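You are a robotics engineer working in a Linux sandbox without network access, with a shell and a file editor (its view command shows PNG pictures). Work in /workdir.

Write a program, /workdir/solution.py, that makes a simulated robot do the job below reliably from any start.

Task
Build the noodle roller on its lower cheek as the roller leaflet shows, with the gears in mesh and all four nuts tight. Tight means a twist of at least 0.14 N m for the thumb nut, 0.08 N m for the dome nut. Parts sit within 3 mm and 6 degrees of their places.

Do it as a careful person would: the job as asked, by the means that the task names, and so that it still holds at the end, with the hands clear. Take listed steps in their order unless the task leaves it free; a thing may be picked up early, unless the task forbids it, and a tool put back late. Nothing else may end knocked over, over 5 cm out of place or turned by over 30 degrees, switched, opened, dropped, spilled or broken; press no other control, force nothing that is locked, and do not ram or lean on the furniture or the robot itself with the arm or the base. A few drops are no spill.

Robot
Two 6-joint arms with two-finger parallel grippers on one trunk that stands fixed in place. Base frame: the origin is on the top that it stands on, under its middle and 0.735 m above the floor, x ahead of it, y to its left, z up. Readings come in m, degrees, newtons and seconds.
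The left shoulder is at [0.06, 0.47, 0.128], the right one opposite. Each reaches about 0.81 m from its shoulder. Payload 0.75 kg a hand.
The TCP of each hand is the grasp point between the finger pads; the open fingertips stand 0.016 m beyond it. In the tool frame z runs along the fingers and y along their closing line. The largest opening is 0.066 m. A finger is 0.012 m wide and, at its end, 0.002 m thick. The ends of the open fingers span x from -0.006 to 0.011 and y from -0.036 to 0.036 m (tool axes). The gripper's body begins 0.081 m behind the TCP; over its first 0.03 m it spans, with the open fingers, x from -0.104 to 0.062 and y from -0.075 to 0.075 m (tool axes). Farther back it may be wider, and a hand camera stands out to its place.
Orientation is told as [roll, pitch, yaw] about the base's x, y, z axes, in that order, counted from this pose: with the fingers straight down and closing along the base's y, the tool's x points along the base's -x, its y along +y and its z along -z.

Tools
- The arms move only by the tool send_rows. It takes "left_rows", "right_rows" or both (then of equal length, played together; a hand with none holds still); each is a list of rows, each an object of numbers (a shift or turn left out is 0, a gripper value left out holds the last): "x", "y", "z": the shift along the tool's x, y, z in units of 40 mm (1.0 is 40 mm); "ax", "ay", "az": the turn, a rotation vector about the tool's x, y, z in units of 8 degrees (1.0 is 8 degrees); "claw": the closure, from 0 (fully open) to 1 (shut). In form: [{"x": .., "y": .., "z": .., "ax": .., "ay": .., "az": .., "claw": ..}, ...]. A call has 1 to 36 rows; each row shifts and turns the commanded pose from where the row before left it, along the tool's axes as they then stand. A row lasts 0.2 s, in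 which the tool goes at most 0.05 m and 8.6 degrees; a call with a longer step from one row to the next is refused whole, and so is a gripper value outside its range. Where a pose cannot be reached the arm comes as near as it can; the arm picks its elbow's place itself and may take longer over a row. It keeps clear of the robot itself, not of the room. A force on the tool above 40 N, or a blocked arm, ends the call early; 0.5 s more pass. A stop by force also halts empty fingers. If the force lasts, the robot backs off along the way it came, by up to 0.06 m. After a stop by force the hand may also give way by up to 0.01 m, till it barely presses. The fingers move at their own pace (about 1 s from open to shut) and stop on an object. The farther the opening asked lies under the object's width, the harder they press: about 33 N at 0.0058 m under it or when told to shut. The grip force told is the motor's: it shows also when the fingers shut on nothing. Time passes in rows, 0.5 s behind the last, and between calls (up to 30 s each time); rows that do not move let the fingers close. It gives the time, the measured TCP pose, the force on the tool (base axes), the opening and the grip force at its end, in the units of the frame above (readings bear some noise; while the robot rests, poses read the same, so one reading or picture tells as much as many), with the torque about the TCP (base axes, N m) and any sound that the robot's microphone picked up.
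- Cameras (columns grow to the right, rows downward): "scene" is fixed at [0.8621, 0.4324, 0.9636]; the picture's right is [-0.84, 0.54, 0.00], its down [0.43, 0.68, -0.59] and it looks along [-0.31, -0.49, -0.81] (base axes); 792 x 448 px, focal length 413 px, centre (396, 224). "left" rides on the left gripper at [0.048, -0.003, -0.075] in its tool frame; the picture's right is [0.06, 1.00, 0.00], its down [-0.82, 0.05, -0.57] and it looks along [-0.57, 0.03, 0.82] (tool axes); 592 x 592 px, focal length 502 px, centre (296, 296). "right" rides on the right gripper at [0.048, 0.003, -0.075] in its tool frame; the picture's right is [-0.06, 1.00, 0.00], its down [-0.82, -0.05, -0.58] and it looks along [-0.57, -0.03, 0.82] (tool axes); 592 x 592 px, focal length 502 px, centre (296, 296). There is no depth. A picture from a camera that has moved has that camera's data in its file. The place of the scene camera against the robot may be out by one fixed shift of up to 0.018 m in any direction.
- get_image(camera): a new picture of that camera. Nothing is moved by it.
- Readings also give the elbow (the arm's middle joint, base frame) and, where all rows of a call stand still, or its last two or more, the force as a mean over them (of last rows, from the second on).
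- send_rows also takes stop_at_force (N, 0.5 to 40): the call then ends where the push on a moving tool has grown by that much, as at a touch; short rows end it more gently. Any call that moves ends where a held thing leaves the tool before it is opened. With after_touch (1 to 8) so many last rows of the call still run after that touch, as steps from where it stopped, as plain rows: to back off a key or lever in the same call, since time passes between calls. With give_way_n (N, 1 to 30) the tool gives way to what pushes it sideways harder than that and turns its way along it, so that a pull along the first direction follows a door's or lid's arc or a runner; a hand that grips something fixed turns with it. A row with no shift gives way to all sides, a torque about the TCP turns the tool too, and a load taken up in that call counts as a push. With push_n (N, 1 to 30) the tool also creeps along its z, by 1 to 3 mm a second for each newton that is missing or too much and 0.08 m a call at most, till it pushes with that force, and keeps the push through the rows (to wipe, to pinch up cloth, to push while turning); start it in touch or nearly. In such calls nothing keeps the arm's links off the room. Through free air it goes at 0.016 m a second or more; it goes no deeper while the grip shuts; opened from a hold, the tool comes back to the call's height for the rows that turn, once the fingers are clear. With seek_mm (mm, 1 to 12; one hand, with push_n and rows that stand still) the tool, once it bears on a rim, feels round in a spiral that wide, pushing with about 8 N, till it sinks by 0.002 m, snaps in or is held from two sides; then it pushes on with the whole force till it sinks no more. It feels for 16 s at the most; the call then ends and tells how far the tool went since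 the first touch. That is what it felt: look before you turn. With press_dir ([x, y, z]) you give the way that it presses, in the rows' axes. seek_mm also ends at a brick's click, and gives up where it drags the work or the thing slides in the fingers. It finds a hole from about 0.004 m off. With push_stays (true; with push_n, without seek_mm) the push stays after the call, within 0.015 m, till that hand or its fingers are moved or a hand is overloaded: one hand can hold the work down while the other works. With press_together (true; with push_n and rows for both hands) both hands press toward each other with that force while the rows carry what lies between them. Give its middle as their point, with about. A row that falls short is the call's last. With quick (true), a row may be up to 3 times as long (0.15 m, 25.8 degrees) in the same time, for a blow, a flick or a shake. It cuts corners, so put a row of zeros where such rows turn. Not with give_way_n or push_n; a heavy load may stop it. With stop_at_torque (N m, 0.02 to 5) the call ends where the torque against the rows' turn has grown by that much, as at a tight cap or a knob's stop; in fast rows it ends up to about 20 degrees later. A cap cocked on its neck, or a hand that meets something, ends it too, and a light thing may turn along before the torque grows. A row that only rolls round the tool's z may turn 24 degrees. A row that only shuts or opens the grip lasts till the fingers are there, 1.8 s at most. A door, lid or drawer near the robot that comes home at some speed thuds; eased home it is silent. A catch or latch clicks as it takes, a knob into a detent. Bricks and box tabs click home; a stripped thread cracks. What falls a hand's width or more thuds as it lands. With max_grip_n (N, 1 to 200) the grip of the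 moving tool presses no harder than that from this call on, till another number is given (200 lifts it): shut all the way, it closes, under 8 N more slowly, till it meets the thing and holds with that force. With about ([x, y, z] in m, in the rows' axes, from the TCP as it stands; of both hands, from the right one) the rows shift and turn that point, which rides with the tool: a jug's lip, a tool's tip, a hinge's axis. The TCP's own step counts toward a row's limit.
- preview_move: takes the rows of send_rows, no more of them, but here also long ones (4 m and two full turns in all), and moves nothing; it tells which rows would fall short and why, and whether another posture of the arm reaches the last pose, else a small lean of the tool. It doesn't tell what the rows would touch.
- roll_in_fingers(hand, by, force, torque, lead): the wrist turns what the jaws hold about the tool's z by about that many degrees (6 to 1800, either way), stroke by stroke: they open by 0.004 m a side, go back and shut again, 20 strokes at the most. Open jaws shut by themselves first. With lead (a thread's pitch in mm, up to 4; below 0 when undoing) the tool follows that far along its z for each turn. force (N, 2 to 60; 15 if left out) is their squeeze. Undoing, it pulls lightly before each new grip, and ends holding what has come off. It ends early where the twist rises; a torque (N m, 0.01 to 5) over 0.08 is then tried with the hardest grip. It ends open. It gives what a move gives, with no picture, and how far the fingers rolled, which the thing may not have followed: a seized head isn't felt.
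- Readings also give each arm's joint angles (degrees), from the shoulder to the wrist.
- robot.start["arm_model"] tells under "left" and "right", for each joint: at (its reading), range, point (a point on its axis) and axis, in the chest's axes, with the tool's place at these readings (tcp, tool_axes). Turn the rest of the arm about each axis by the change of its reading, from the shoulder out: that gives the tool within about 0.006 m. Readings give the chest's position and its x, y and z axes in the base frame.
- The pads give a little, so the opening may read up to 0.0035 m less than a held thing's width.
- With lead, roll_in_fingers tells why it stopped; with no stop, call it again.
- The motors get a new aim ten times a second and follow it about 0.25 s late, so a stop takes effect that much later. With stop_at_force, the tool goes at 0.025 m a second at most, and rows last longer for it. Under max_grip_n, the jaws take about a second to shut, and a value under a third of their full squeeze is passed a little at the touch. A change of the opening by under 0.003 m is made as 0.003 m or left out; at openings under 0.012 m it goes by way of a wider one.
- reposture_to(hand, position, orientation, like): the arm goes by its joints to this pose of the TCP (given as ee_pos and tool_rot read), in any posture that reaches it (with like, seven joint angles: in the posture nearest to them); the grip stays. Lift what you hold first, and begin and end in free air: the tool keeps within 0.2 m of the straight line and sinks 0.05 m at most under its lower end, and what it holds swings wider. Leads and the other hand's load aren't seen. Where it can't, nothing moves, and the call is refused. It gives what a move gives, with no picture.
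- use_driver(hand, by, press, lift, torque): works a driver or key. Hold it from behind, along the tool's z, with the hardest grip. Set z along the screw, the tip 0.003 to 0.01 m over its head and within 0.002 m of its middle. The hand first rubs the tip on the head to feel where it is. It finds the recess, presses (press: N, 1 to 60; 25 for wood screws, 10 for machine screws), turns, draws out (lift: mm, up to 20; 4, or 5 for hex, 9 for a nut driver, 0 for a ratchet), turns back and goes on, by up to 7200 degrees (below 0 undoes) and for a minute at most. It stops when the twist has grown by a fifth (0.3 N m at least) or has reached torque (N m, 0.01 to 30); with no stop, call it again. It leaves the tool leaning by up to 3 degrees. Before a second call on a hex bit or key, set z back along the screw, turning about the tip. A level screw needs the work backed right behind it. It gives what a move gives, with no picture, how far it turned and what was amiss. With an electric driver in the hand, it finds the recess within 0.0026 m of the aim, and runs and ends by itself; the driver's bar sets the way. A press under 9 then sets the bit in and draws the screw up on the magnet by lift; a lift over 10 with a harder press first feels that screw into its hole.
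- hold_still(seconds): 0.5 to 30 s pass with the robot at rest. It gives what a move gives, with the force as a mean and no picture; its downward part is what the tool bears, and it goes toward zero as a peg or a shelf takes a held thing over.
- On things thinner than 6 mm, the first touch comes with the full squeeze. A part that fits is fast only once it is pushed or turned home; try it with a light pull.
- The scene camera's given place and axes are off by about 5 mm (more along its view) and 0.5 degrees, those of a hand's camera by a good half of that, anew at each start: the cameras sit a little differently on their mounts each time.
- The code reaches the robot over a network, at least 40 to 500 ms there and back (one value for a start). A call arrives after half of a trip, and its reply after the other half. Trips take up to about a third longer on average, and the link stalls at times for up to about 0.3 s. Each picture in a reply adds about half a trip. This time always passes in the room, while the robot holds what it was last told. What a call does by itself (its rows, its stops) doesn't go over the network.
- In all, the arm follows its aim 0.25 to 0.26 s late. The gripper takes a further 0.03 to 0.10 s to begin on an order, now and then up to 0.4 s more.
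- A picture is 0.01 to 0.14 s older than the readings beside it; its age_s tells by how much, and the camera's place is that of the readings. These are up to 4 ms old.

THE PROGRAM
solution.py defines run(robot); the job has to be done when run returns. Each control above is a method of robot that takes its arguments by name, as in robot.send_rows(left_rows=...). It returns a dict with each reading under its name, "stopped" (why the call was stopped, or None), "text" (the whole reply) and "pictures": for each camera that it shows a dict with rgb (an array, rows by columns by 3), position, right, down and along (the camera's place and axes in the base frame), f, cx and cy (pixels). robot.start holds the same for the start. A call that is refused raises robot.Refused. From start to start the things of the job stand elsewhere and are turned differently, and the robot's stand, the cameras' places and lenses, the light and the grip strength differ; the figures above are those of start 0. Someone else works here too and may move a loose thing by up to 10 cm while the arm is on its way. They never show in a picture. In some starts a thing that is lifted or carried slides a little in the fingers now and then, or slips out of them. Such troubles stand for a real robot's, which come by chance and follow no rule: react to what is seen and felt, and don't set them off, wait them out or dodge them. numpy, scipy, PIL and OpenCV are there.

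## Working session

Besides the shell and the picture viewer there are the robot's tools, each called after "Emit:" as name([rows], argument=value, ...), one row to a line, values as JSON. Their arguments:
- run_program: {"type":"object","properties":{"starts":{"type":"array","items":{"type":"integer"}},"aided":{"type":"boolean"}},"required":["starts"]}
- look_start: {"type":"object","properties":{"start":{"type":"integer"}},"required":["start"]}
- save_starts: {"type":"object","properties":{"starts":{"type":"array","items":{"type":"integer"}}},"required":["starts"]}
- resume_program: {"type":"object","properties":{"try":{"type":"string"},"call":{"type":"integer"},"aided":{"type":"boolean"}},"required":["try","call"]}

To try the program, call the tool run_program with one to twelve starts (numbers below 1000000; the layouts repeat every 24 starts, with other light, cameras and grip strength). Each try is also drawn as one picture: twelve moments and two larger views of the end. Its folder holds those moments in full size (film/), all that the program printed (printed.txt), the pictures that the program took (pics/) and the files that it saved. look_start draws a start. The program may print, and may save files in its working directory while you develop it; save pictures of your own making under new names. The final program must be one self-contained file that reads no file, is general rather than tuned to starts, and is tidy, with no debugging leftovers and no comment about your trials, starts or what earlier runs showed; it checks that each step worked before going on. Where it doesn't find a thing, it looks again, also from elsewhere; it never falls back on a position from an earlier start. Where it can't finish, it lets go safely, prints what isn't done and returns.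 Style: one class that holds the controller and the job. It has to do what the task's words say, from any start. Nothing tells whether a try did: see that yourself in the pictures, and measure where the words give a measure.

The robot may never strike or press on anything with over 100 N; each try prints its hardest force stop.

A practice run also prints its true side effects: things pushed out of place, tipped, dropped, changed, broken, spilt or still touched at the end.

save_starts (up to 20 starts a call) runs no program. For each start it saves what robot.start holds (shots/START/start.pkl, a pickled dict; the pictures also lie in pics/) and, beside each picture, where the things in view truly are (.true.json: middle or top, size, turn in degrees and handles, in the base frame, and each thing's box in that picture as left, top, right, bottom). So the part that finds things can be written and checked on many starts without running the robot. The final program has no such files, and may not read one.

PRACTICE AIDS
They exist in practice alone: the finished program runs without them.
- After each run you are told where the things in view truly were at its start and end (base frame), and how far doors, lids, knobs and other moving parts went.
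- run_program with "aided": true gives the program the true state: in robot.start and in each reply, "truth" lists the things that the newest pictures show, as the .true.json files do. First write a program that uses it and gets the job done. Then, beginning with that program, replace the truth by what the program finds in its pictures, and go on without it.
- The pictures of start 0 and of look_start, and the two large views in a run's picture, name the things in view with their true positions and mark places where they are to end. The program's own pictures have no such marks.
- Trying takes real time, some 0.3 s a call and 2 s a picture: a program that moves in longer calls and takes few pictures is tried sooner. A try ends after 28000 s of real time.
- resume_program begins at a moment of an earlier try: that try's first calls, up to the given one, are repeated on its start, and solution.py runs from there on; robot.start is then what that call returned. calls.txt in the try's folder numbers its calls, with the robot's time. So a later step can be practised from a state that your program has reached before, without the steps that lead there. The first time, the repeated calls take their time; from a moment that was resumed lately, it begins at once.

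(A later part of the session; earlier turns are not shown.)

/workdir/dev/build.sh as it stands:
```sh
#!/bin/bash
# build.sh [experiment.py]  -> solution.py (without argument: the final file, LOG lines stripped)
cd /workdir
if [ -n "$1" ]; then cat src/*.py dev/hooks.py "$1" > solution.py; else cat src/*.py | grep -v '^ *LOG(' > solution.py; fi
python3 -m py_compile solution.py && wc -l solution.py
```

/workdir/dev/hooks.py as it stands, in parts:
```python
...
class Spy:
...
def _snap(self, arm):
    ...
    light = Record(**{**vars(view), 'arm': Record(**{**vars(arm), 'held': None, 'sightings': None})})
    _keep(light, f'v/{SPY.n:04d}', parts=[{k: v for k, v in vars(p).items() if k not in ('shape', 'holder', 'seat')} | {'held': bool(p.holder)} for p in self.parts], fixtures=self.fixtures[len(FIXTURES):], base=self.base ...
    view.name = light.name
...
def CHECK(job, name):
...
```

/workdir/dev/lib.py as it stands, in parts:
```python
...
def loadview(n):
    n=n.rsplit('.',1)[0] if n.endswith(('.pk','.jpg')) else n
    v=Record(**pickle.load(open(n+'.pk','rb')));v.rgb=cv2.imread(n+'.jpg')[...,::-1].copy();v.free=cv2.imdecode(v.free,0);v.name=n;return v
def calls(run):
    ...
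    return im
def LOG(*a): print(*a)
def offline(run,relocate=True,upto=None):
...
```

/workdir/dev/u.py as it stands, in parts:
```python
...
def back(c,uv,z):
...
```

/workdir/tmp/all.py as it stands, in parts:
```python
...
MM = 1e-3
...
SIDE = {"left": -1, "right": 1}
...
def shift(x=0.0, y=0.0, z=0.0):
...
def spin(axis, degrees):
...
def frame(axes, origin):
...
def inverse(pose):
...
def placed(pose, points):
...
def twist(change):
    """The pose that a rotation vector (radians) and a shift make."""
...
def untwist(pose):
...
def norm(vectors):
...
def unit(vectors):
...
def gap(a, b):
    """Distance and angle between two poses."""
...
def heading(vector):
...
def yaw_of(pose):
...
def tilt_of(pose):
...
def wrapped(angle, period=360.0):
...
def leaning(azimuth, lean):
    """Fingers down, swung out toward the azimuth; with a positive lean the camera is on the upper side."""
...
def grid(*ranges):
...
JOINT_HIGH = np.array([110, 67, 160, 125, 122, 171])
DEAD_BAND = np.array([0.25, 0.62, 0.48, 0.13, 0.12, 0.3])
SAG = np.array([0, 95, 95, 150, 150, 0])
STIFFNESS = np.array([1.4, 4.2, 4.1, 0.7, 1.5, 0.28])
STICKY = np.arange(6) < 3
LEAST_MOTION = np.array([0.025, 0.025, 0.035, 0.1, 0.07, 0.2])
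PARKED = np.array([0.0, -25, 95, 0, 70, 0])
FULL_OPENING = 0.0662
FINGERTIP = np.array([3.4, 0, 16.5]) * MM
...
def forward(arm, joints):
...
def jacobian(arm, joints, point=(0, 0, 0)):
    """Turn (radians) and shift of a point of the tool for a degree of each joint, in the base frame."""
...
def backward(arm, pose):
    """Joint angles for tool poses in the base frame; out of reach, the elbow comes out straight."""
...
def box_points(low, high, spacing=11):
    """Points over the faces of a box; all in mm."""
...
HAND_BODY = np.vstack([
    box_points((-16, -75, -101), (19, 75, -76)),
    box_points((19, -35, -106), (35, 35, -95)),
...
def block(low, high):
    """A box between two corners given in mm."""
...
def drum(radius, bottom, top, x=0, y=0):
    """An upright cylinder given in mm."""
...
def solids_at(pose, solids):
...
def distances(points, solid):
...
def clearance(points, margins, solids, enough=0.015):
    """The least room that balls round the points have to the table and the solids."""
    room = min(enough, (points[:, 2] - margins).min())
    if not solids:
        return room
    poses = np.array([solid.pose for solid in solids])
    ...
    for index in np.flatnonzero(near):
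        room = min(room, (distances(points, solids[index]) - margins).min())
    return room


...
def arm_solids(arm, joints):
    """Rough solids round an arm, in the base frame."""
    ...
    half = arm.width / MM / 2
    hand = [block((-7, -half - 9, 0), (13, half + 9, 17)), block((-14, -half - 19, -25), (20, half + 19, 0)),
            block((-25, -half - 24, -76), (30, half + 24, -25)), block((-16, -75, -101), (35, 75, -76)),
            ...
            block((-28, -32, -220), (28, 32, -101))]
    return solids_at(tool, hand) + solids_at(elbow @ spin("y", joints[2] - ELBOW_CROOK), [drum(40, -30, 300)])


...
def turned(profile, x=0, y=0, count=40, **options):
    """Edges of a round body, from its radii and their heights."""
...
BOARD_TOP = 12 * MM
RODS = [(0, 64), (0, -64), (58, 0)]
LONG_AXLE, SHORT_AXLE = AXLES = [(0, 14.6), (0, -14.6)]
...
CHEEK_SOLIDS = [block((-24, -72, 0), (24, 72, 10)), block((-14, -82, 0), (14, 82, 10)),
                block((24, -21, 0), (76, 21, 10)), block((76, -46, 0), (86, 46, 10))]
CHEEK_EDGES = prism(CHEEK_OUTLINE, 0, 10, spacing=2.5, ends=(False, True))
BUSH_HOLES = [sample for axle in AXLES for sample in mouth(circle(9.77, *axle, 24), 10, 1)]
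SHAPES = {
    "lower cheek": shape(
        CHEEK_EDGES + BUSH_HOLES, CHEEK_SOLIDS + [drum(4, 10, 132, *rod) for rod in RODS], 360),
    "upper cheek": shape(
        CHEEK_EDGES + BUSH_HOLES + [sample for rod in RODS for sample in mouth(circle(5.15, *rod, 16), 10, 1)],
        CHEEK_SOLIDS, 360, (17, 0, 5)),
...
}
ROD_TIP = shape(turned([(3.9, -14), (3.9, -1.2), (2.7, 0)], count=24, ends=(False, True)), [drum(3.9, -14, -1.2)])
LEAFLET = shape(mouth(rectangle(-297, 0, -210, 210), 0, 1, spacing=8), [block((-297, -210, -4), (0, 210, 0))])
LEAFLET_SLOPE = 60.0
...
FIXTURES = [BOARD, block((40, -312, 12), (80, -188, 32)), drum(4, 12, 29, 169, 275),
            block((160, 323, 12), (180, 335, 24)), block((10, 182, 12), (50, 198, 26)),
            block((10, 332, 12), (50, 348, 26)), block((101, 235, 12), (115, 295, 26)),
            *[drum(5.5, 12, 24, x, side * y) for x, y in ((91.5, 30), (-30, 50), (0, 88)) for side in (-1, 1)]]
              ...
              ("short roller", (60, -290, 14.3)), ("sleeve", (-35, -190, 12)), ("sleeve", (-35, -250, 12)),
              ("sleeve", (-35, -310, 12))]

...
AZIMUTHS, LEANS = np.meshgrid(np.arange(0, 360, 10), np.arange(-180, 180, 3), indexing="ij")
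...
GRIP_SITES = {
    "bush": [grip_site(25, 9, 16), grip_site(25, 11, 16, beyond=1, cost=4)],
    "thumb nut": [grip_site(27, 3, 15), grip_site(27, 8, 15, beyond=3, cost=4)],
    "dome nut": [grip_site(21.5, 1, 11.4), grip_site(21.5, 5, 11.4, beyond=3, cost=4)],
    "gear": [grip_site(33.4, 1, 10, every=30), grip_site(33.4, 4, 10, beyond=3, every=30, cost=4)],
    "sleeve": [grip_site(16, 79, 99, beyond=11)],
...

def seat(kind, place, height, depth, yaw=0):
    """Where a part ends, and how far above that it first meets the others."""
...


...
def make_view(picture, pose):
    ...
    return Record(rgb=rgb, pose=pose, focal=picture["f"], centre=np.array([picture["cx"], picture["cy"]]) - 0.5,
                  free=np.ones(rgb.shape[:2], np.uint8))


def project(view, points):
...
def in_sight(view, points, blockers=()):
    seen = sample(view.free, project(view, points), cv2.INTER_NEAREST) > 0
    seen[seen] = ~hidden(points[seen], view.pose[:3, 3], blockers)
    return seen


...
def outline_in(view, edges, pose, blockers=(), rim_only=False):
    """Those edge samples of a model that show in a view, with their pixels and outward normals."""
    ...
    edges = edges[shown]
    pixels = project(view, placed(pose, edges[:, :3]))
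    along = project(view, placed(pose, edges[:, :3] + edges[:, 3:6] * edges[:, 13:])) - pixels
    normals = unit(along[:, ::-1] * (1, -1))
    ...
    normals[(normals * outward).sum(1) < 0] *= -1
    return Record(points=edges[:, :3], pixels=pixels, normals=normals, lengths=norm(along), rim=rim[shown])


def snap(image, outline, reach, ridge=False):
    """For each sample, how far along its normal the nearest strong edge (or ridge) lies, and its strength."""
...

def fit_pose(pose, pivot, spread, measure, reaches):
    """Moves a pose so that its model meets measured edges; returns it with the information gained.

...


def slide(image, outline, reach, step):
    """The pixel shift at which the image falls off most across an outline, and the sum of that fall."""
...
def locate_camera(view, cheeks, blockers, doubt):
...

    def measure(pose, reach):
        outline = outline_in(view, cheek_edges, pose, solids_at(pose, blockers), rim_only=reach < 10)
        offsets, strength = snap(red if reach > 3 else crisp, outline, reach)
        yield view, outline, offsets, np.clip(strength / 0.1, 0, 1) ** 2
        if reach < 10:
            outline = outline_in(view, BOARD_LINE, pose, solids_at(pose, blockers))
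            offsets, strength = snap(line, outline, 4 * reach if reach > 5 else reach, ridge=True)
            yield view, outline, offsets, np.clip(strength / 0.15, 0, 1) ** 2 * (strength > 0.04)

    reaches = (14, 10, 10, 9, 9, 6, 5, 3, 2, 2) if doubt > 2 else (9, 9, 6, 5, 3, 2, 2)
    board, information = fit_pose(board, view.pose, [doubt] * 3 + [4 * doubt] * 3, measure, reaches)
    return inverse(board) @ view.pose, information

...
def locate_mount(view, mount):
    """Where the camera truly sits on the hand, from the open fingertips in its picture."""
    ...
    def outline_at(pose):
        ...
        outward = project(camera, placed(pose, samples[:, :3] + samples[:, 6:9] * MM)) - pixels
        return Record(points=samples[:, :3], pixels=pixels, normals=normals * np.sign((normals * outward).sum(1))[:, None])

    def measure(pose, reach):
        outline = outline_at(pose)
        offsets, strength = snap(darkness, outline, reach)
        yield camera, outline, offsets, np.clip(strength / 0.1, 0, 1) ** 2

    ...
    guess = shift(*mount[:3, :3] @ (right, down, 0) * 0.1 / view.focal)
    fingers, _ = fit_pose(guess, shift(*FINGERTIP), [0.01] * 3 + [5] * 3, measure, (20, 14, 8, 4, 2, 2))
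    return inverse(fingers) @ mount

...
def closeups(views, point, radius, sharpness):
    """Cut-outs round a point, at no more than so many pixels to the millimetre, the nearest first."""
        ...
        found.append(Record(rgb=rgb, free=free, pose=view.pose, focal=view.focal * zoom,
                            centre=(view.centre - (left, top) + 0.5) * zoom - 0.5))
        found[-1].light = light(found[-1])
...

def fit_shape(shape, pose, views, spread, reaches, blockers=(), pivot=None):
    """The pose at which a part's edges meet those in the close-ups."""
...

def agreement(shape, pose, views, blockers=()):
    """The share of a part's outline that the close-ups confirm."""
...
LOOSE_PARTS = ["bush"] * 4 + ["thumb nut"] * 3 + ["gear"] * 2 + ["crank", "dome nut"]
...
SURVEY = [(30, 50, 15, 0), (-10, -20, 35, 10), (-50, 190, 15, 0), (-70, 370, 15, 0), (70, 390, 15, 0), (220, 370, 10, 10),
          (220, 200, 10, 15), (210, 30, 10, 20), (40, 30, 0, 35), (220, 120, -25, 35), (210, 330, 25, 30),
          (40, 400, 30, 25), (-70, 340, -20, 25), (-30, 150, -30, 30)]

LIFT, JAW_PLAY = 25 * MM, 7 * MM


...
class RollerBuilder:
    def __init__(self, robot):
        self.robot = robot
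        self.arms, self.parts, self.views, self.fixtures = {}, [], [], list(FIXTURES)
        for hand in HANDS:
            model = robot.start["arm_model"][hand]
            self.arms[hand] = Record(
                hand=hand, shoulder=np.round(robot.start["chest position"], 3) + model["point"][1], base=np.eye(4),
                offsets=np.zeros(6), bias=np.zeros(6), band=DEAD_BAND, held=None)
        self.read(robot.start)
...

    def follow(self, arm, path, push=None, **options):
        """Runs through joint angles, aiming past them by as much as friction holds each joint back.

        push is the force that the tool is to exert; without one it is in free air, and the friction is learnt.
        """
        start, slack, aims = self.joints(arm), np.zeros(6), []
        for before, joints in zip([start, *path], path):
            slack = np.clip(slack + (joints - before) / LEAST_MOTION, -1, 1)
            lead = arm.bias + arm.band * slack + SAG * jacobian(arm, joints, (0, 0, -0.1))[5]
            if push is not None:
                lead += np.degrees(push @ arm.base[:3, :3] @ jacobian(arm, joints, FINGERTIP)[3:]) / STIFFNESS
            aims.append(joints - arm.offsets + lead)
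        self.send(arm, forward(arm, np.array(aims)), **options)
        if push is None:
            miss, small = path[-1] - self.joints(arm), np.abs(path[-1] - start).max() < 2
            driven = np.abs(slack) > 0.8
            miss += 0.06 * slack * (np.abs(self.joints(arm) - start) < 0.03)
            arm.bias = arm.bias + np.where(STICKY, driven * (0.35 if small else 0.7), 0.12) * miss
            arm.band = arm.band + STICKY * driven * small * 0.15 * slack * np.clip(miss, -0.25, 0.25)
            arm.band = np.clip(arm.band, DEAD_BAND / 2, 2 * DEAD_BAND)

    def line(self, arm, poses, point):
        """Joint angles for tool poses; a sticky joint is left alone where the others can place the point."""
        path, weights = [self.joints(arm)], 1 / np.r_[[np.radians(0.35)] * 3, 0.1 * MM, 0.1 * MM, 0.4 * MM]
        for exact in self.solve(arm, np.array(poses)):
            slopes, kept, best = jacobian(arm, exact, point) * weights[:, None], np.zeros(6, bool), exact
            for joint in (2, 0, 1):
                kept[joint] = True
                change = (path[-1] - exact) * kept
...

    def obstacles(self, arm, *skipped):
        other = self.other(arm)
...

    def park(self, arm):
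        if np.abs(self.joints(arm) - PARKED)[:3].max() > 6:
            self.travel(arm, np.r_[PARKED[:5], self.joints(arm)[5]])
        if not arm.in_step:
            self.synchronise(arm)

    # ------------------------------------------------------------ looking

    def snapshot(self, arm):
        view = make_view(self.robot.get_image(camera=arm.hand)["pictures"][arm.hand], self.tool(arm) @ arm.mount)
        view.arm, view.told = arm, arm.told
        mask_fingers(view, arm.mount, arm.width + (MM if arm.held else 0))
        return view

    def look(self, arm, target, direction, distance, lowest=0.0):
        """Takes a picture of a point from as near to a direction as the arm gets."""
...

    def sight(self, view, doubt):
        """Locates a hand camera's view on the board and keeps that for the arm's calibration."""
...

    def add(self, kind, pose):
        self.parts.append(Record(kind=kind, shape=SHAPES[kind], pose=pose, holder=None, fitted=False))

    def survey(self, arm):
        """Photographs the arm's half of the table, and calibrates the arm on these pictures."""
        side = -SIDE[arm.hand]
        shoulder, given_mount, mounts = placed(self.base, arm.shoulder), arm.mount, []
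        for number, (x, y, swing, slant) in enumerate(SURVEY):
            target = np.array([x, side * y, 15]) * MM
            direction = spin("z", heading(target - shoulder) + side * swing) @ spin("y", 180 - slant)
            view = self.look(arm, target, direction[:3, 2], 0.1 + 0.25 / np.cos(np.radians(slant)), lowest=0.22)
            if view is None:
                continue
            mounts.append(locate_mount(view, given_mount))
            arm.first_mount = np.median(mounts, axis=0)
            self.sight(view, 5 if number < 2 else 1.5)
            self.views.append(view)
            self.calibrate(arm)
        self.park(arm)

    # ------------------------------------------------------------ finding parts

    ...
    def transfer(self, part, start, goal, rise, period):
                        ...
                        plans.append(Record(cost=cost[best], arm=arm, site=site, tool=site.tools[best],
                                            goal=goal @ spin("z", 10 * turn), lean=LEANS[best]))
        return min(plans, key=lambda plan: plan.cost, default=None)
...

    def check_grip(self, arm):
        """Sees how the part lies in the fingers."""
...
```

```bash
cd /workdir && cp -r src src_ctx3 && python3 - <<'EOF'
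import re
def sub(f,a,b,n=1):
    t=open(f).read();assert t.count(a)>=1,(f,a);open(f,'w').write(t.replace(a,b) if n==0 else t.replace(a,b,n))
def cut(f,a,b,new):
    t=open(f).read();i=t.index(a);j=t.index(b,i);open(f,'w').write(t[:i]+new+t[j:])
open('dev/ed.py','w').write('''def sub(f,a,b,n=1):
    f='/workdir/src/'+F[f];t=open(f).read();assert t.count(a)>=1,(f,a);open(f,'w').write(t.replace(a,b) if n==0 else t.replace(a,b,n))
def cut(f,a,b,new):
    f='/workdir/src/'+F[f];t=open(f).read();i=t.index(a);j=t.index(b,i) if b else len(t);open(f,'w').write(t[:i]+new+t[j:])
import os
F={n[0]:n for n in os.listdir('/workdir/src') if n.endswith('.py')}
''')
exec(open('dev/ed.py').read())
# geometry
cut('a','DEAD_BAND =','STIFFNESS','''DEAD_BAND, BAND_PER_LEVER = np.array([0.22, 0.1, 0.53, 0.15, 0.13, 0.3]), np.array([0, 72, 0, 0, 0, 0])
LEAD, LEAD_PER_LEVER = np.array([0, 0.33, 0.3, 0, 0, 0]), np.array([0, 167, 170, 170, 170, 0])
FRICTION_DOUBT = np.array([[[1, tie], [tie, 1]] for tie in (0.5, 0.3, 0.3, 0.8, 0.8, 0.8)]) * np.array(
    [0.12, 0.3, 0.3, 0.1, 0.13, 0.1])[:, None, None] ** 2
AIM_NOISE = np.array([0.08, 0.12, 0.2, 0.25, 0.22, 0.25])
''')
sub('a','box_points((-16, -75, -101), (19, 75, -76)),','box_points((-16, -75, -101), (19, 75, -76), 9),')
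sub('a','''    """The least room that balls round the points have to the table and the solids."""''','''    """The least room that balls round the points have to the table and the solids.

    The balls count as larger against thin solids, which might otherwise pass between them.
    """''')
sub('a','''        room = min(room, (distances(points, solids[index]) - margins).min())''','''        swelling = 2 * np.minimum(margins, 2 * MM) * (solids[index].half[:2].max() < 6.5 * MM)
        room = min(room, (distances(points, solids[index]) - margins - swelling).min())''')
cut('a','    hand = [block((-7, -half','    return solids_at(tool, hand)','''    hand = [block((-16, -75, -101), (35, 75, -76)), block((-106, -28, -135), (0, 28, -88)),
            block((35, -12, -100), (64, 12, -73)), block((-28, -32, -220), (28, 32, -101))]
    for wide, thick, low, high in ((7, 5, 9, 17), (10, 10, -3, 9), (16, 19, -25, -3), (27, 24, -76, -25)):
        hand += [block((3.4 - wide, y, low), (3.4 + wide, y + thick, high)) for y in (half, -half - thick)]
''')
# shapes
sub('b','''    "lower cheek": shape(
        CHEEK_EDGES + BUSH_HOLES, CHEEK_SOLIDS + [drum(4, 10, 132, *rod) for rod in RODS], 360),''','''    "lower cheek": shape(CHEEK_EDGES + BUSH_HOLES, CHEEK_SOLIDS, 360),
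    "rod": shape(turned([(3.9, 0), (3.9, 120.8), (2.7, 122)], count=24, ends=(False, True)), [drum(4, 0, 121.3)]),''')
cut('b','ROD_TIP =','LEAFLET =','')
sub('b','''("sleeve", (-35, -310, 12))]''','''("sleeve", (-35, -310, 12)), *[("rod", (*rod, 22)) for rod in RODS]]''')
cut('b','def seat(',None,'''def seat(kind, place, height, depth, mate, yaw=0):
    """Where a part ends in the assembly, how far above that it first meets its mate, and the mate's kind."""
    return Record(kind=kind, pose=shift(*np.array([*place, height]) * MM) @ spin("z", yaw), depth=depth * MM, mate=mate)


SEATS = [
    *[seat("bush", axle, 13, 9, "lower cheek") for axle in AXLES],
    seat("short roller", SHORT_AXLE, 16, 13, "bush", yaw=15), seat("long roller", LONG_AXLE, 16, 13, "bush"),
    *[seat("sleeve", rod, 22, 122, "rod") for rod in RODS],
    seat("upper cheek", (0, 0), 121, 54, "lower cheek"),
    seat("bush", SHORT_AXLE, 122, 28, "short roller"), seat("bush", LONG_AXLE, 122, 53, "long roller"),
    *[seat("thumb nut", rod, 131, 13, "rod") for rod in RODS],
    seat("gear", SHORT_AXLE, 139, 11, "short roller", yaw=15), seat("gear", LONG_AXLE, 139, 36, "long roller"),
    seat("crank", LONG_AXLE, 149, 26, "long roller", yaw=180),
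    seat("dome nut", LONG_AXLE, 165, 10, "long roller"),
]
''')
sub('b','RODS = [(0, 64), (0, -64), (58, 0)]','RODS = [(58, 0), (0, 64), (0, -64)]')
# vision
sub('c','''    pixels = project(view, placed(pose, edges[:, :3]))
    along''','''    points = placed(pose, edges[:, :3])
    pixels = project(view, points)
    along''')
sub('c','return Record(points=edges[:, :3], pixels=pixels, normals=normals, lengths=norm(along), rim=rim[shown])','return Record(points=points, pixels=pixels, normals=normals, lengths=norm(along))')
cut('c','def fit_pose(','def slide(','''def fit_motions(freedoms, measure, reaches):
    """The motions that bring models onto measured edges, and the information gained about them.

    Each freedom is a pivot frame and how far things may turn about (degrees) and move along (mm) its axes.
    measure(motions, reach) yields (view, outline, offsets, weights, numbers of the motions that move the outline).
    """
    spreads = np.array([spread for _, spread in freedoms]) * np.repeat([np.radians(1), MM], 3)
    prior, change = np.diag(1 / spreads.ravel() ** 2), np.zeros(spreads.shape)
    motions, information = [np.eye(4)] * len(freedoms), None
    for reach in reaches:
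        slopes, offsets, weights = [np.zeros((0, change.size))], [[]], [[]]
        for view, outline, offset, weight, movers in measure(motions, reach):
            local = (outline.points - view.pose[:3, 3]) @ view.pose[:3, :3]
            pull = np.c_[outline.normals, -(outline.normals * local[:, :2]).sum(1) / local[:, 2]]
            pull = (pull * view.focal / local[:, 2:]) @ view.pose[:3, :3].T
            slopes.append(np.zeros((len(pull), change.size)))
            for k in movers:
                axes, origin = freedoms[k][0][:3, :3], freedoms[k][0][:3, 3]
                levers = (outline.points - origin) @ axes - change[k, 3:]
                slopes[-1][:, 6 * k:6 * k + 6] = np.c_[np.cross(levers, pull @ axes), pull @ axes]
            offsets.append(offset)
            weights.append(weight)
        slopes, offsets, weights = np.vstack(slopes), np.concatenate(offsets), np.concatenate(weights)
        step = np.zeros(change.size)
        for scale in reach * np.array([1, 0.5, 0.3, 0.25]):
            trust = weights / (1 + ((offsets - slopes @ step) / scale) ** 2) ** 2 / (0.5 * reach) ** 2
            information = slopes.T @ (slopes * trust[:, None])
            step = np.linalg.solve(information + prior, slopes.T @ (trust * offsets) - prior @ change.ravel())
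        change += step.reshape(change.shape)
        motions = [pivot @ twist(part) @ inverse(pivot) for (pivot, _), part in zip(freedoms, change)]
    return motions, information


''')
sub('c','''    def measure(pose, reach):
        outline = outline_in(view, cheek_edges''','''    def measure(motions, reach):
        pose = motions[0] @ board
        outline = outline_in(view, cheek_edges''')
sub('c','''        yield view, outline, offsets, np.clip(strength / 0.1, 0, 1) ** 2
''','''        yield view, outline, offsets, np.clip(strength / 0.1, 0, 1) ** 2, [0]
''')
sub('c','* (strength > 0.04)','* (strength > 0.04), [0]')
sub('c','''    board, information = fit_pose(board, view.pose, [doubt] * 3 + [4 * doubt] * 3, measure, reaches)
    return inverse(board) @ view.pose, information''','''    (motion,), information = fit_motions([(view.pose, [doubt] * 3 + [4 * doubt] * 3)], measure, reaches)
    return inverse(motion @ board) @ view.pose, information''')
sub('c','''        return Record(points=samples[:, :3], pixels=pixels, normals=normals * np.sign((normals * outward).sum(1))[:, None])

    def measure(pose, reach):
        outline = outline_at(pose)''','''        normals *= np.sign((normals * outward).sum(1))[:, None]
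        return Record(points=placed(pose, samples[:, :3]), pixels=pixels, normals=normals)

    def measure(motions, reach):
        outline = outline_at(motions[0] @ guess)''')
sub('c','yield camera, outline, offsets, np.clip(strength / 0.1, 0, 1) ** 2','yield camera, outline, offsets, np.clip(strength / 0.1, 0, 1) ** 2, [0]')
sub('c','''    fingers, _ = fit_pose(guess, shift(*FINGERTIP), [0.01] * 3 + [5] * 3, measure, (20, 14, 8, 4, 2, 2))
    return inverse(fingers) @ mount''','''    (motion,), _ = fit_motions([(shift(*FINGERTIP), [0.01] * 3 + [5] * 3)], measure, (20, 14, 8, 4, 2, 2))
    return inverse(motion @ guess) @ mount''')
sub('c','''                  free=np.ones(rgb.shape[:2], np.uint8))''','''                  free=np.ones(rgb.shape[:2], np.uint8), movers=[], blockers=[])''')
sub('c','''                            centre=(view.centre - (left, top) + 0.5) * zoom - 0.5))''','''                            centre=(view.centre - (left, top) + 0.5) * zoom - 0.5,
                            movers=view.movers, blockers=view.blockers))''')
sub('c','''view.pose[:3, 3], blockers)
    return seen''','''view.pose[:3, 3], [*blockers, *view.blockers])
    return seen''')
cut('c','def fit_shape(','def agreement(','''def fit_bodies(bodies, freedoms, views, reaches, blockers):
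    """The motions that bring bodies (shape, pose, numbers of its motions) onto the edges in the close-ups."""
    def measure(motions, reach):
        for view in views:
            poses = [moved(pose, motions, movers + view.movers) for _, pose, movers in bodies]
            solids = [solid for body, pose in zip(bodies, poses) for solid in solids_at(pose, body[0].solids)]
            for (shape, _, movers), pose in zip(bodies, poses):
                outline = outline_in(view, shape.edges, pose, [*solids, *blockers])
                offsets, strength = snap(view.light, outline, reach)
                weights = np.clip(strength / 0.2, 0, 1) ** 2 * np.clip(outline.lengths / 4, 0, 1)
                yield view, outline, offsets, weights, movers + view.movers

    return fit_motions(freedoms, measure, reaches)[0]


def moved(pose, motions, movers):
    for k in movers:
        pose = motions[k] @ pose
    return pose


def fit_shape(shape, pose, views, spread, reaches, blockers=(), pivot=None):
    """The pose at which a part's edges meet those in the close-ups."""
    pivot = shift(*placed(pose, shape.middle)) if pivot is None else pivot
    return fit_bodies([(shape, pose, [0])], [(pivot, spread)], views, reaches, blockers)[0] @ pose


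''')
# control
sub('d','offsets=np.zeros(6), bias=np.zeros(6), band=DEAD_BAND, held=None)','offsets=np.zeros(6), friction=np.zeros((6, 2)), doubt=FRICTION_DOUBT, held=None)')
cut('d','    def follow(','    def line(','''    def follow(self, arm, path, push=None, **options):
        """Runs through joint angles, aiming past them by as much as weight and friction hold each joint back.

        push is the downward force that the tool is to exert; without one it is in free air, and the friction is learnt.
        """
        start, slack, aims = self.joints(arm), np.zeros(6), []
        for before, joints in zip([start, *path], path):
            slack = np.clip(slack + (joints - before) / LEAST_MOTION, -1, 1)
            lever, ways = jacobian(arm, joints, (0, 0, -0.1))[5], np.c_[1 - slack, 1 + slack] / 2
            lead = LEAD + LEAD_PER_LEVER * lever + (DEAD_BAND - BAND_PER_LEVER * lever) * slack
            lead -= np.degrees((push or 0) * jacobian(arm, joints, FINGERTIP)[5]) / STIFFNESS
            aims.append(joints - arm.offsets + lead + (ways * arm.friction).sum(1))
        self.send(arm, forward(arm, np.array(aims)), **options)
        if push is None:
            self.learn(arm, slack, path[-1] - self.joints(arm), self.joints(arm) - start)

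    @staticmethod
    def learn(arm, slack, miss, motion):
        """Kalman step for how far each joint has to be overdriven backward and forward."""
        forgotten = min(1.0, 0.03 + np.abs(motion[:5]).max() / 50)
        doubt, ways = arm.doubt + forgotten * (FRICTION_DOUBT - arm.doubt), np.c_[1 - slack, 1 + slack] / 2
        driven, stuck = ~STICKY | (np.abs(slack) > 0.8), STICKY & (np.abs(motion) < 0.03)
        shared = (doubt * ways[:, None]).sum(2)
        gain = shared * (driven / ((shared * ways).sum(1) + AIM_NOISE ** 2))[:, None]
        arm.friction = np.clip(arm.friction + gain * (miss + 0.15 * slack * stuck)[:, None], -1, 1)
        arm.doubt = doubt - (gain * ~stuck[:, None])[:, :, None] * shared[:, None]

''')
EOF
cat > dev/fake.py <<'EOF'
exec(open('/workdir/dev/lib.py').read())
rng=np.random.default_rng(0)
def fake(job):
    job.n=0
    for a in job.arms.values(): a.tb=rng.uniform(.75,1.3,6);a.b0=rng.normal(0,[.08,.2,.2,.07,.1,.07]);a.told=PARKED.copy();a.in_step=True;a.friction=np.zeros((6,2));a.doubt=FRICTION_DOUBT
    def send(arm,aims,**k):
        job.n+=1;N=twist(np.r_[rng.normal(0,np.radians(.15),3),rng.normal(0,.0004,3)])
        for A in aims:
            c=backward(arm,A@N);g=jacobian(arm,c,(0,0,-.1))[5];c=c-LEAD-LEAD_PER_LEVER*g-arm.b0;b=arm.tb*(DEAD_BAND-BAND_PER_LEVER*g);arm.told=np.clip(arm.told,c-b,c+b)
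    job.send=send
EOF
sed -i 's/v.name=n;return v/v.name=n;v.movers=[];v.blockers=getattr(v,"blockers",[]);return v/' dev/lib.py; cat tmp/det.sh
```

```text
export OMP_NUM_THREADS=1 OPENBLAS_NUM_THREADS=1
python3 tmp/det.py 0 > tmp/o0 2>&1 & python3 tmp/det.py 1 > tmp/o1 2>&1; wait; cat tmp/o0 tmp/o1
python3 -c "
exec(open('dev/lib.py').read())
mont(sum([pickle.load(open(f'tmp/d{i}.pk','rb')) for i in(0,1)],[]),12)"
```

```bash
cd /workdir && python3 - <<'EOF'
exec(open('dev/ed.py').read())
cut('d','    def park(','    # ------------------------------------------------------------ looking','''    def park(self, arm):
        if np.abs(self.joints(arm) - PARKED)[:3].max() > 6:
            self.travel(arm, np.r_[PARKED[:5], self.joints(arm)[5]])

    def stand_by(self, arm):
        """Sends an empty hand to its post, from which it watches the assembly."""
        if np.abs(self.joints(arm) - arm.post).max() > 4:
            self.travel(arm, arm.post)
        if arm.width < FULL_OPENING - 2 * MM:
            self.jaws(arm, FULL_OPENING)
        if not arm.in_step:
            self.synchronise(arm)

''')
cut('d','    def look(','    def sight(','''    def viewpoint(self, arm, target, swing, slant, distance, lowest=0.0):
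        """Joint angles that aim the camera at a point, or None.

        It looks as nearly as it can at this slant from straight down, and swung aside from the arm's direction.
        """
        direction = spin("z", heading(target - placed(arm.base, arm.shoulder)) + swing) @ spin("y", 180 - slant)
        poses = leaning(*grid(np.arange(0, 360, 10), np.arange(-60, 90, 5)))
        cameras = poses @ arm.mount @ spin("x", 6)
        poses[:, :3, 3] = target - cameras[:, :3, 2] * distance - cameras[:, :3, 3]
        joints = self.solve(arm, poses)
        cost = np.degrees(np.arccos(np.clip(cameras[:, :3, 2] @ direction[:3, 2], -1, 1)))
        cost += 0.04 * np.abs(joints - self.joints(arm)).sum(1)
        usable, solids = np.flatnonzero((self.margin(arm, joints) > 2) & (poses[:, 2, 3] > lowest)), self.obstacles(arm)
        return next((joints[index] for index in sorted(usable, key=cost.item)
                     if self.room(arm, joints[index], solids, FULL_OPENING) > 0.012), None)

    def look(self, arm, *aim, **options):
        """Takes a picture from a viewpoint; None where the arm does not get there."""
        joints = self.viewpoint(arm, *aim, **options)
        if joints is None:
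            return None
        self.travel(arm, joints)
        self.read(self.robot.send_rows(**{f"{arm.hand}_rows": [{}]}))
        return self.snapshot(arm)

''')
cut('d','    def add(',None,'''    def add(self, kind, pose):
        """Notes a part; home is its pose in the assembly, once it belongs to that."""
        home = pose if kind in ("lower cheek", "rod") else None
        self.parts.append(Record(kind=kind, shape=SHAPES[kind], pose=pose, holder=None, home=home))

    def survey(self, arm):
        """Photographs the arm's half of the table, and calibrates the arm on these pictures."""
        side, given_mount, mounts = -SIDE[arm.hand], arm.mount, []
        for number, (x, y, swing, slant) in enumerate(SURVEY):
            target = np.array([x, side * y, 15]) * MM
            view = self.look(arm, target, side * swing, slant, 0.1 + 0.25 / np.cos(np.radians(slant)), lowest=0.22)
            if view is None:
                continue
            mounts.append(locate_mount(view, given_mount))
            arm.first_mount = np.median(mounts, axis=0)
            self.sight(view, 5 if number < 2 else 1.5)
            self.views.append(view)
            self.calibrate(arm)
        self.park(arm)
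        arm.post = self.viewpoint(arm, ASSEMBLY_MIDDLE, 0, 62, 0.3)
''')
sub('d','LIFT, JAW_PLAY = 25 * MM, 7 * MM','LIFT, JAW_PLAY = 25 * MM, 7 * MM\nASSEMBLY_MIDDLE = np.array([15, 0, 95]) * MM')
sub('d','''list(FIXTURES)
''','''list(FIXTURES)
        self.assembly, self.known_efforts = np.eye(4), {}
''')
sub('d','''        view.arm, view.told = arm, arm.told
''','''        view.arm, view.told, view.blockers = arm, arm.told, self.body(self.other(arm))
''')
cut('d','    def obstacles(','    @staticmethod\n    def room','''    def body(self, arm, joints=None):
        return solids_at(arm.base, arm_solids(arm, self.joints(arm) if joints is None else joints))

    def obstacles(self, arm, *skipped):
        return self.solids(*skipped) + self.body(self.other(arm))

''')
sub('f','''goal=goal @ spin("z", 10 * turn), lean''','''turn=spin("z", 10 * turn), lean''')
cut('g','    def check_grip(',None,'''    def play(self, arm, part):
        """The freedom of a part between a hand's fingers, or just let go by them."""
        ahead, axis = unit(np.cross(self.tool(arm)[:3, 1], part.pose[:3, 2])), part.pose[:3, 2]
        pivot = frame(np.c_[ahead, np.cross(axis, ahead), axis], placed(part.pose, part.site.centre))
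        yaw = 4 if part.shape.period else 0.01
        return pivot, [0.5, 2, yaw, 2, 0.4, 1.5] if part.holder else [1.5, 1.5, yaw, 1, 1, 3]

    def check_grip(self, arm):
        """Sees how the part lies in the fingers."""
        part, tool = arm.held, self.tool(arm)
        part.pose = tool @ part.grip
        pivot, spread = self.play(arm, part)
        seen, share = self.refit(part, part.pose, [self.snapshot(arm)], spread, pivot)
        LOG('grip', part.kind, DIFF(pivot, seen, part.pose), '%.2f' % share, arm.width)
        part.grip = inverse(tool) @ seen

    def pick(self, part, plan):
        arm, width, other = plan.arm, plan.site.width, self.other(plan.arm)
        grasp = self.solve(arm, part.pose @ plan.tool)
        in_the_way = self.room(arm, grasp, self.body(other, other.post), FULL_OPENING, caution=5) < 0.01
        (self.park if in_the_way else self.stand_by)(other)
        opening = next((width + play for play in (0.018, 0.012) if self.room(arm, grasp, self.solids(), width + play) > 0),
                       width + JAW_PLAY)
        self.jaws(arm, opening)
        self.travel(arm, self.solve(arm, shift(z=LIFT) @ part.pose @ plan.tool))
        self.glide(arm, shift(z=LIFT - 8 * MM) @ part.pose @ plan.tool)
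        seen, share = self.refit(part, part.pose, [self.snapshot(arm)], [0.01, 0.01, 3 if part.shape.period else 0.01, 2, 2, 0.1])
        LOG('pick', part.kind, plan.arm.hand, plan.lean, (seen - part.pose)[:3, 3] * 1e3, '%.2f' % share)
        if share < 0.4:
            raise Trouble(f"the {part.kind} is not where it was")
        part.pose, part.site = seen, plan.site
        self.grasp(arm, part, plan.tool)
        self.glide(arm, shift(z=LIFT) @ self.tool(arm), 5 * MM)
        self.check_grip(arm)

    def grasp(self, arm, part, tool):
        """Comes down to a tool pose given in the part's frame, and shuts the fingers there."""
        self.glide(arm, shift(z=3 * MM) @ part.pose @ tool)
        self.settle(arm, shift(z=0.7 * MM) @ part.pose @ tool)
        self.jaws(arm, 0)
        if not -5 * MM < arm.width - part.site.width < 2 * MM:
            raise Trouble(f"the fingers missed the {part.kind}")
        off = placed(inverse(self.tool(arm)) @ part.pose, part.site.centre) - placed(inverse(tool), part.site.centre)
        part.grip = shift(*off * (1, 0, 1)) @ inverse(tool)
        arm.held, part.holder = part, arm

    def release(self, arm):
        """Lets go of the part and rises from it."""
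        part = arm.held
        self.glide(arm, self.tool(arm), push=0)
        part.pose = self.tool(arm) @ part.grip
        self.jaws(arm, part.site.width + JAW_PLAY)
        arm.held = part.holder = None
        self.glide(arm, shift(z=LIFT) @ self.tool(arm))

    # ------------------------------------------------------------ assembling

    def fitted(self, kind=None):
        return [part for part in self.parts if part.home is not None and kind in (None, part.kind)]

    def inspect(self, arm, part):
        """Fits the assembly, which may have slid in its nest, and a part at it to the pictures of both hands.

        All ends up as this arm sees it; the other camera gets a motion of its own. Returns the share seen of the part.
        """
        views, members = [self.snapshot(arm), self.snapshot(self.other(arm))], self.fitted()
        self.assembly = shift(*self.assembly[:2, 3]) @ spin("z", yaw_of(self.assembly))
        if part.holder:
            part.pose = self.tool(arm) @ part.grip
        middle = self.assembly @ shift(*ASSEMBLY_MIDDLE)
        freedoms = [self.play(arm, part), (middle, [0.3, 0.3, 1, 1.5, 1.5, 0.7]), (middle, [0.3, 0.3, 0.3, 1, 1, 1])]
        views[1].movers, movers = [2], [[0]]
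        LOG(quiet=(P0 := part.pose, V0 := views[1].pose))
        for member in members:
            member.pose, turning = self.assembly @ member.home, member.kind in TURNING
            movers.append([1])
            if turning or member is part.mate:
                movers[-1] = [len(freedoms), 1]
                freedoms.append((member.pose, [0.25, 0.25, 5 if turning else 0.01, 0.2, 0.2, 0.1]))
        for sharpness, reaches in ((1, (6, 5, 4, 3)), (4, (4, 3, 2, 2))):
            close = closeups(views, placed(part.pose, part.shape.middle), 0.2, sharpness)
            bodies = [(body.shape, body.pose, numbers) for body, numbers in zip([part] + members, movers)]
            motions = fit_bodies(bodies, freedoms, close, reaches, self.solids(part, *members))
            for body, numbers in zip([part] + members, movers):
                body.pose = moved(body.pose, motions, numbers)
            self.assembly = motions[1] @ self.assembly
            for view in views + close:
                view.pose = inverse(moved(np.eye(4), motions, view.movers)) @ view.pose
        for member in members:
            member.home = member.home @ spin("z", yaw_of(inverse(self.assembly @ member.home) @ member.pose))
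        if part.holder:
            part.grip = inverse(self.tool(arm)) @ part.pose
        share = agreement(part.shape, part.pose, close, self.solids(part))
        LOG('see', DIFF(freedoms[0][0], part.pose, P0), '%.2f' % share, 'A', DIFF(middle, self.assembly, np.eye(4)), 'O', DIFF(middle, views[1].pose, V0)[3:], 'M', (part.mate.pose @ inverse(self.assembly @ part.mate.home) @ part.pose - part.pose)[:2, 3] * 1e3)
        return share

    @staticmethod
    def seat_pose(part):
        """Where the part is to end, going by how its mate stands now."""
        pose = part.mate.pose @ inverse(part.mate.home) @ part.seat.pose @ part.turn
        return pose @ spin("z", wrapped(yaw_of(part.mate.pose) - yaw_of(pose), 90) if part.kind in KEYED else 0)

    def height(self, arm, goal):
        return (self.tool(arm) @ arm.held.grip - goal)[2, 3]

    def lower(self, arm, goal, stride, push=0, sway=0):
        """Takes the held part a stride down toward its goal, swaying it round with the wrist; returns its height."""
        tool, point, height = goal @ inverse(arm.held.grip), arm.held.grip[:3, 3], self.height(arm, goal)
        count = 13 if sway else 2 + int(stride / (6 * MM))
        heights = np.linspace(height, max(height - stride, -MM), count + 1)[1:]
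        path = np.array(self.line(arm, shift(z=heights) @ tool, point))
        phase = np.arange(count) * 2 * np.pi / 5
        circle_round = np.c_[np.cos(phase), np.sin(phase)] * sway * np.sqrt(np.sin(np.linspace(0.3, np.pi, count)).clip(0))[:, None]
        path[:, 3:5] += circle_round @ np.linalg.pinv(jacobian(arm, path[0], point)[3:5, 3:5]).T
        self.follow(arm, path, push=push)
        LOG(' low %.0f %d %.1f' % (stride * 1e3, push, sway * 1e3), (self.tool(arm) @ arm.held.grip - goal)[:3, 3] * 1e3)
        return self.height(arm, goal)

    def hover(self, arm):
        """Brings the held part just over its mate, looking until both stay as they were seen."""
        part = arm.held
        for _ in range(4):
            tool = self.seat_pose(part) @ inverse(part.grip)
            self.glide(arm, shift(z=part.seat.depth + 9 * MM) @ tool, point=part.grip[:3, 3])
            if self.inspect(arm, part) < 0.35:
                raise Trouble(f"the {part.kind} has shifted in the fingers")
            distance, angle = gap(tool, self.seat_pose(part) @ inverse(part.grip))
            if distance < 3 * MM and angle < 3:
                break
        self.settle(arm, shift(z=part.seat.depth + 3 * MM) @ self.seat_pose(part) @ inverse(part.grip), part.grip[:3, 3])

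    def sink(self, arm, goal, until, hardest):
        """Lowers the part to a height, pushing harder and swaying where it sticks; tells whether it got there."""
        part, height, push = arm.held, self.height(arm, goal), 0
        while height > until and push <= hardest:
            stride = 30 * MM if part.kind == "sleeve" and height < part.seat.depth - 10 * MM else 8 * MM
            before, height = height, self.lower(arm, goal, *((2 * MM, push, 1.3 * MM) if push else (stride,)))
            push = 0 if before - height > (2 * MM if push else 0.6 * stride) else 2 * push or 2
        return height <= until

    def insert(self, arm):
        """Puts the held part into its seat."""
        part, depth = arm.held, arm.held.seat.depth
        self.stand_by(self.other(arm))
        self.travel(arm, self.solve(arm, shift(z=depth + HOVER) @ self.seat_pose(part) @ inverse(part.grip)))
        for _ in range(5):
            self.hover(arm)
            if self.sink(arm, self.seat_pose(part), depth - 3 * MM, 4):
                break
        else:
            raise Trouble(f"the {part.kind} does not enter")
        for hardest in (8, 16, 16):
            self.sink(arm, self.seat_pose(part), 1.5 * MM, hardest)
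            tool = inverse(part.grip)
            self.release(arm)
            share = self.inspect(arm, part)
            off = (part.pose - self.seat_pose(part))[:3, 3]
            LOG('seated', part.kind, off * 1e3, 'yaw %.1f' % yaw_of(inverse(self.seat_pose(part)) @ part.pose))
            if share > 0.35 and norm(off) < 1.5 * MM:
                part.home = part.seat.pose @ spin("z", yaw_of(inverse(self.assembly @ part.seat.pose) @ part.pose))
                return
            self.grasp(arm, part, tool)
        raise Trouble(f"the {part.kind} does not go home")
''')
sub('d','LIFT, JAW_PLAY = 25 * MM, 7 * MM','LIFT, HOVER, JAW_PLAY = 25 * MM, 18 * MM, 7 * MM')
sub('b','def seat(','''KEYED = ("gear", "crank")
TURNING = KEYED + ("short roller", "long roller")


def seat(''')
EOF
cat >> dev/hooks.py <<'EOF'
_log0 = LOG
def LOG(*a, quiet=None):
    if a: _log0(*a)
def DIFF(pivot, a, b): return untwist(inverse(pivot) @ a @ inverse(b) @ pivot) * np.repeat([57.3, 1e3], 3)
START = int(_os.getcwd().rsplit('start', 1)[1]) if 'start' in _os.getcwd() else -1
EOF
sed -i "s/if k not in ('shape', 'holder', 'seat')}/if k not in ('shape', 'holder', 'seat', 'mate', 'site')}/" dev/hooks.py
sed -i 's/^def LOG(\*a): print(\*a)/def LOG(*a,quiet=None):\n    if a: print(*a)\ndef DIFF(pivot, a, b): return untwist(inverse(pivot) @ a @ inverse(b) @ pivot) * np.repeat([57.3, 1e3], 3)/' dev/lib.py
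cat > exp/thread.py <<'EOF'
def assign(job, p, st):
    p.seat, p.turn = st, np.eye(4)
    p.mate = min(job.fitted(st.mate), key=lambda m: norm((m.home - st.pose)[:3, 3]))
def nut_truth(job, p):
    T = [t for t in SPY.truth or [] if t['name'] == p.kind and t['centre'][2] > .1]
    return [(t['foot_top_z'], t['yaw'], t['tilt']) for t in T]
def run(robot):
    try:
        job = RollerBuilder(Spy(robot))
        job.find_bench()
        for arm in job.arms.values(): job.survey(arm)
        M = list(LOOSE_PARTS); job.detect(job.views, M); LOG(M); CHECK(job, 'surveyed')
        if START == 14:
            arm, st = job.arms['left'], SEATS[11]
            p = min([p for p in job.parts if p.kind == st.kind and tilt_of(p.pose) < 5], key=lambda p: p.pose[0, 3]); assign(job, p, st)
            site = GRIP_SITES[p.kind][0]
            cost, roll = job.efforts(arm, p, site, p.pose, LIFT); cost = cost + abs(LEANS) * 9
            best = np.unravel_index(cost.argmin(), cost.shape)
            job.pick(p, Record(arm=arm, site=site, tool=site.tools[best], lean=LEANS[best]))
            turns = spin('z', np.arange(0, 360, 3.)); q = job.solve(arm, job.seat_pose(p) @ turns @ inverse(p.grip))
            p.turn = turns[np.abs(q[:, 5] - 160).argmin()]
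            job.stand_by(job.other(arm))
            job.travel(arm, job.solve(arm, shift(z=st.depth + HOVER) @ job.seat_pose(p) @ inverse(p.grip)))
            job.hover(arm); goal = job.seat_pose(p)
            job.lower(arm, goal, 7 * MM); job.lower(arm, goal, MM, 2, MM); job.inspect(arm, p); LOG(nut_truth(job, p))
            def roll(by, push, step=8):
                n = int(abs(by) / step) + 1; now = job.tool(arm) @ p.grip; g = shift(*goal[:2, 3], now[2, 3]) @ spin('z', yaw_of(now))
                job.follow(arm, job.line(arm, g @ spin('z', np.linspace(0, -by, n + 1)[1:]) @ inverse(p.grip), p.grip[:3, 3]), push=push)
                LOG('roll', by, (job.tool(arm) @ p.grip - goal)[:3, 3] * 1e3, 'Tz %.3f' % job.reply['left_torque'][2], 'lag %.2f' % (backward(arm, arm.aim) - arm.told)[5], arm.width)
            for k in range(7):
                roll(45, 2); job.inspect(arm, p); LOG('h %.2f' % (job.height(arm, job.seat_pose(p)) * 1e3), nut_truth(job, p))
            for k in range(4):
                job.glide(arm, job.tool(arm), push=0); p.pose = job.tool(arm) @ p.grip
                job.jaws(arm, .035); arm.held = p.holder = None
                job.inspect(arm, p); LOG('free', (p.pose - job.seat_pose(p))[:3, 3] * 1e3, tilt_of(p.pose), nut_truth(job, p))
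                roll(-315, 0); job.jaws(arm, 0); arm.held, p.holder = p, arm; roll(315, 0 if k % 2 else 2)
        else:
            for st in SEATS[:5]:
                job.known_efforts = {}; CHECK(job, st.kind)
                for p in sorted([p for p in job.parts if p.kind == st.kind and p.home is None], key=lambda p: (tilt_of(p.pose) > 20, p.pose[0, 3])):
                    assign(job, p, st)
                    plan = job.transfer(p, p.pose, job.seat_pose(p), st.depth + HOVER, p.shape.period)
                    if plan: break
                p.turn = plan.turn; job.pick(p, plan); job.insert(plan.arm)
    except Exception: LOG(_tb.format_exc())
    job.known_efforts = {}; CHECK(job, 'end')
EOF
dev/build.sh exp/thread.py
cat > tmp/t4.py <<'EOF'
# smoke test offline with recorded pictures
exec(open('/workdir/dev/fake.py').read())
job=offline('runs/010_start10',True,28);job.assembly=np.eye(4)
for a in job.arms.values(): print(a.offsets,np.median(a.misfit))
t=time.time();M=list(LOOSE_PARTS);LOG0=LOG;LOG=lambda *a,**k:0;job.detect(job.views,M);print(M,time.time()-t);LOG=LOG0
fake(job)
for a in job.arms.values(): a.post=job.viewpoint(a,ASSEMBLY_MIDDLE,0,62,.3);print(a.post,(a.base@forward(a,a.post)@a.mount)[:3,2:].T)
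def snap_(arm):
    v=Record(**vars(job.views[0]));v.rgb=v.rgb*0;v.pose=job.tool(arm)@arm.mount;v.blockers=job.body(job.other(arm));return v
job.snapshot=snap_;agreement=lambda *a:.8
def jaws(arm,w,**k): arm.width=w or job.p.site.width
job.jaws=jaws
exec(open('exp/thread.py').read())
for st in SEATS[:3]:
    job.known_efforts={}
    for p in [p for p in job.parts if p.kind == st.kind and p.home is None]:
        assign(job,p,st);plan=job.transfer(p,p.pose,job.seat_pose(p),st.depth+HOVER,p.shape.period)
        if plan: break
    job.p=p;p.turn=plan.turn;t=time.time();job.pick(p,plan);job.insert(plan.arm);print(job.n,time.time()-t)
EOF
python3 tmp/t4.py | sed -E 's/ +/ /g' | cut -c1-150
```

```text
1625 solution.py
[-0.1 0.07 -0.28 -0.18 2.85 -0.09] 0.6518583027641536
[ 0.77 0.21 -0.28 -2.25 1.15 1.35] 0.8450967698613397
[] 9.994197845458984
[56.59 2.22 95.91 3.26 52.02 -6.47] [[ 0.48 -0.77 -0.42]
 [-0.12 0.22 0.25]]
[ 50.41 -25.33 128.69 -1.85 41.68 3.13] [[ 0.63 0.7 -0.34]
 [-0.16 -0.2 0.23]]
pick bush right -9 [0. 0. 0.] 0.80
grip bush [-0. 0. 0. 0. -0. -0.] 0.80 0.025
see [ 0. 0. -0. 0. 0. 0.] 0.80 A [0. 0. 0. 0. 0. 0.] O [-0. 0. 0.] M [0. 0.]
 low 8 0 0.0 [ 0.58 -0.22 4.57]
 low 8 0 0.0 [-0.54 0.49 -1.27]
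see [-0. -0. 0. -0. -0. -0.] 0.80 A [0. 0. 0. 0. 0. 0.] O [-0. 0. 0.] M [0. 0.]
seated bush [-0.69 0.29 -1.3 ] yaw 0.2
see [-0. -0. -0. -0. -0. 0.] 0.80 A [0. 0. 0. 0. 0. 0.] O [-0. 0. 0.] M [0. 0.]
seated bush [-0.4 0.1 -1.3] yaw 0.4
24 0.9818754196166992
pick bush right 9 [0. 0. 0.] 0.80
grip bush [-0. -0. -0. 0. 0. -0.] 0.80 0.025
see [ 0. -0. 0. -0. -0. -0.] 0.80 A [0. 0. 0. 0. 0. 0.] O [-0. 0. 0.] M [0. 0.]
 low 8 0 0.0 [1.07 0.98 4.03]
 low 8 0 0.0 [ 0.39 0.08 -1.13]
see [-0. -0. -0. 0. -0. -0.] 0.80 A [0. 0. 0. 0. 0. 0.] O [-0. 0. 0.] M [0. 0.]
seated bush [ 0.56 0.26 -1.14] yaw -0.0
48 0.937713623046875
pick short roller right -6 [0. 0. 0.] 0.80
grip short roller [-0. 0. -0. -0. -0. 0.] 0.80 0.012
see [-0. 0. -0. 0. 0. 0.] 0.80 A [0. 0. 0. 0. 0. 0.] O [-0. 0. 0.] M [0. 0.]
 low 8 0 0.0 [ 0.9 -1.35 7.88]
 low 8 0 0.0 [-2.3 0.33 -0.6 ]
see [ 0. -0. -0. 0. 0. -0.] 0.80 A [0. 0. 0. 0. 0. 0.] O [-0. 0. 0.] M [0. 0.]
seated short roller [-2.3 0.33 -0.6 ] yaw 0.4
see [ 0. -0. 0. 0. -0. 0.] 0.80 A [0. 0. 0. 0. 0. 0.] O [-0. 0. 0.] M [0. 0.]
seated short roller [-3.48 -0.65 -0.6 ] yaw 0.3
see [-0. -0. 0. -0. -0. 0.] 0.80 A [0. 0. 0. 0. 0. 0.] O [-0. 0. 0.] M [0. 0.]
seated short roller [-3.97 -0.07 -0.6 ] yaw 0.3Traceback (most recent call last):
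  File "/workdir/tmp/t4.py", line 19, in <module>
    job.p=p;p.turn=plan.turn;t=time.time();job.pick(p,plan);job.insert(plan.arm);print(job.n,time.time()-t)
                                                            ~~~~~~~~~~^^^^^^^^^^
  File "/workdir/tmp/all.py", line 1519, in insert
    raise Trouble(f"the {part.kind} does not go home")
Trouble: the short roller does not go home
```

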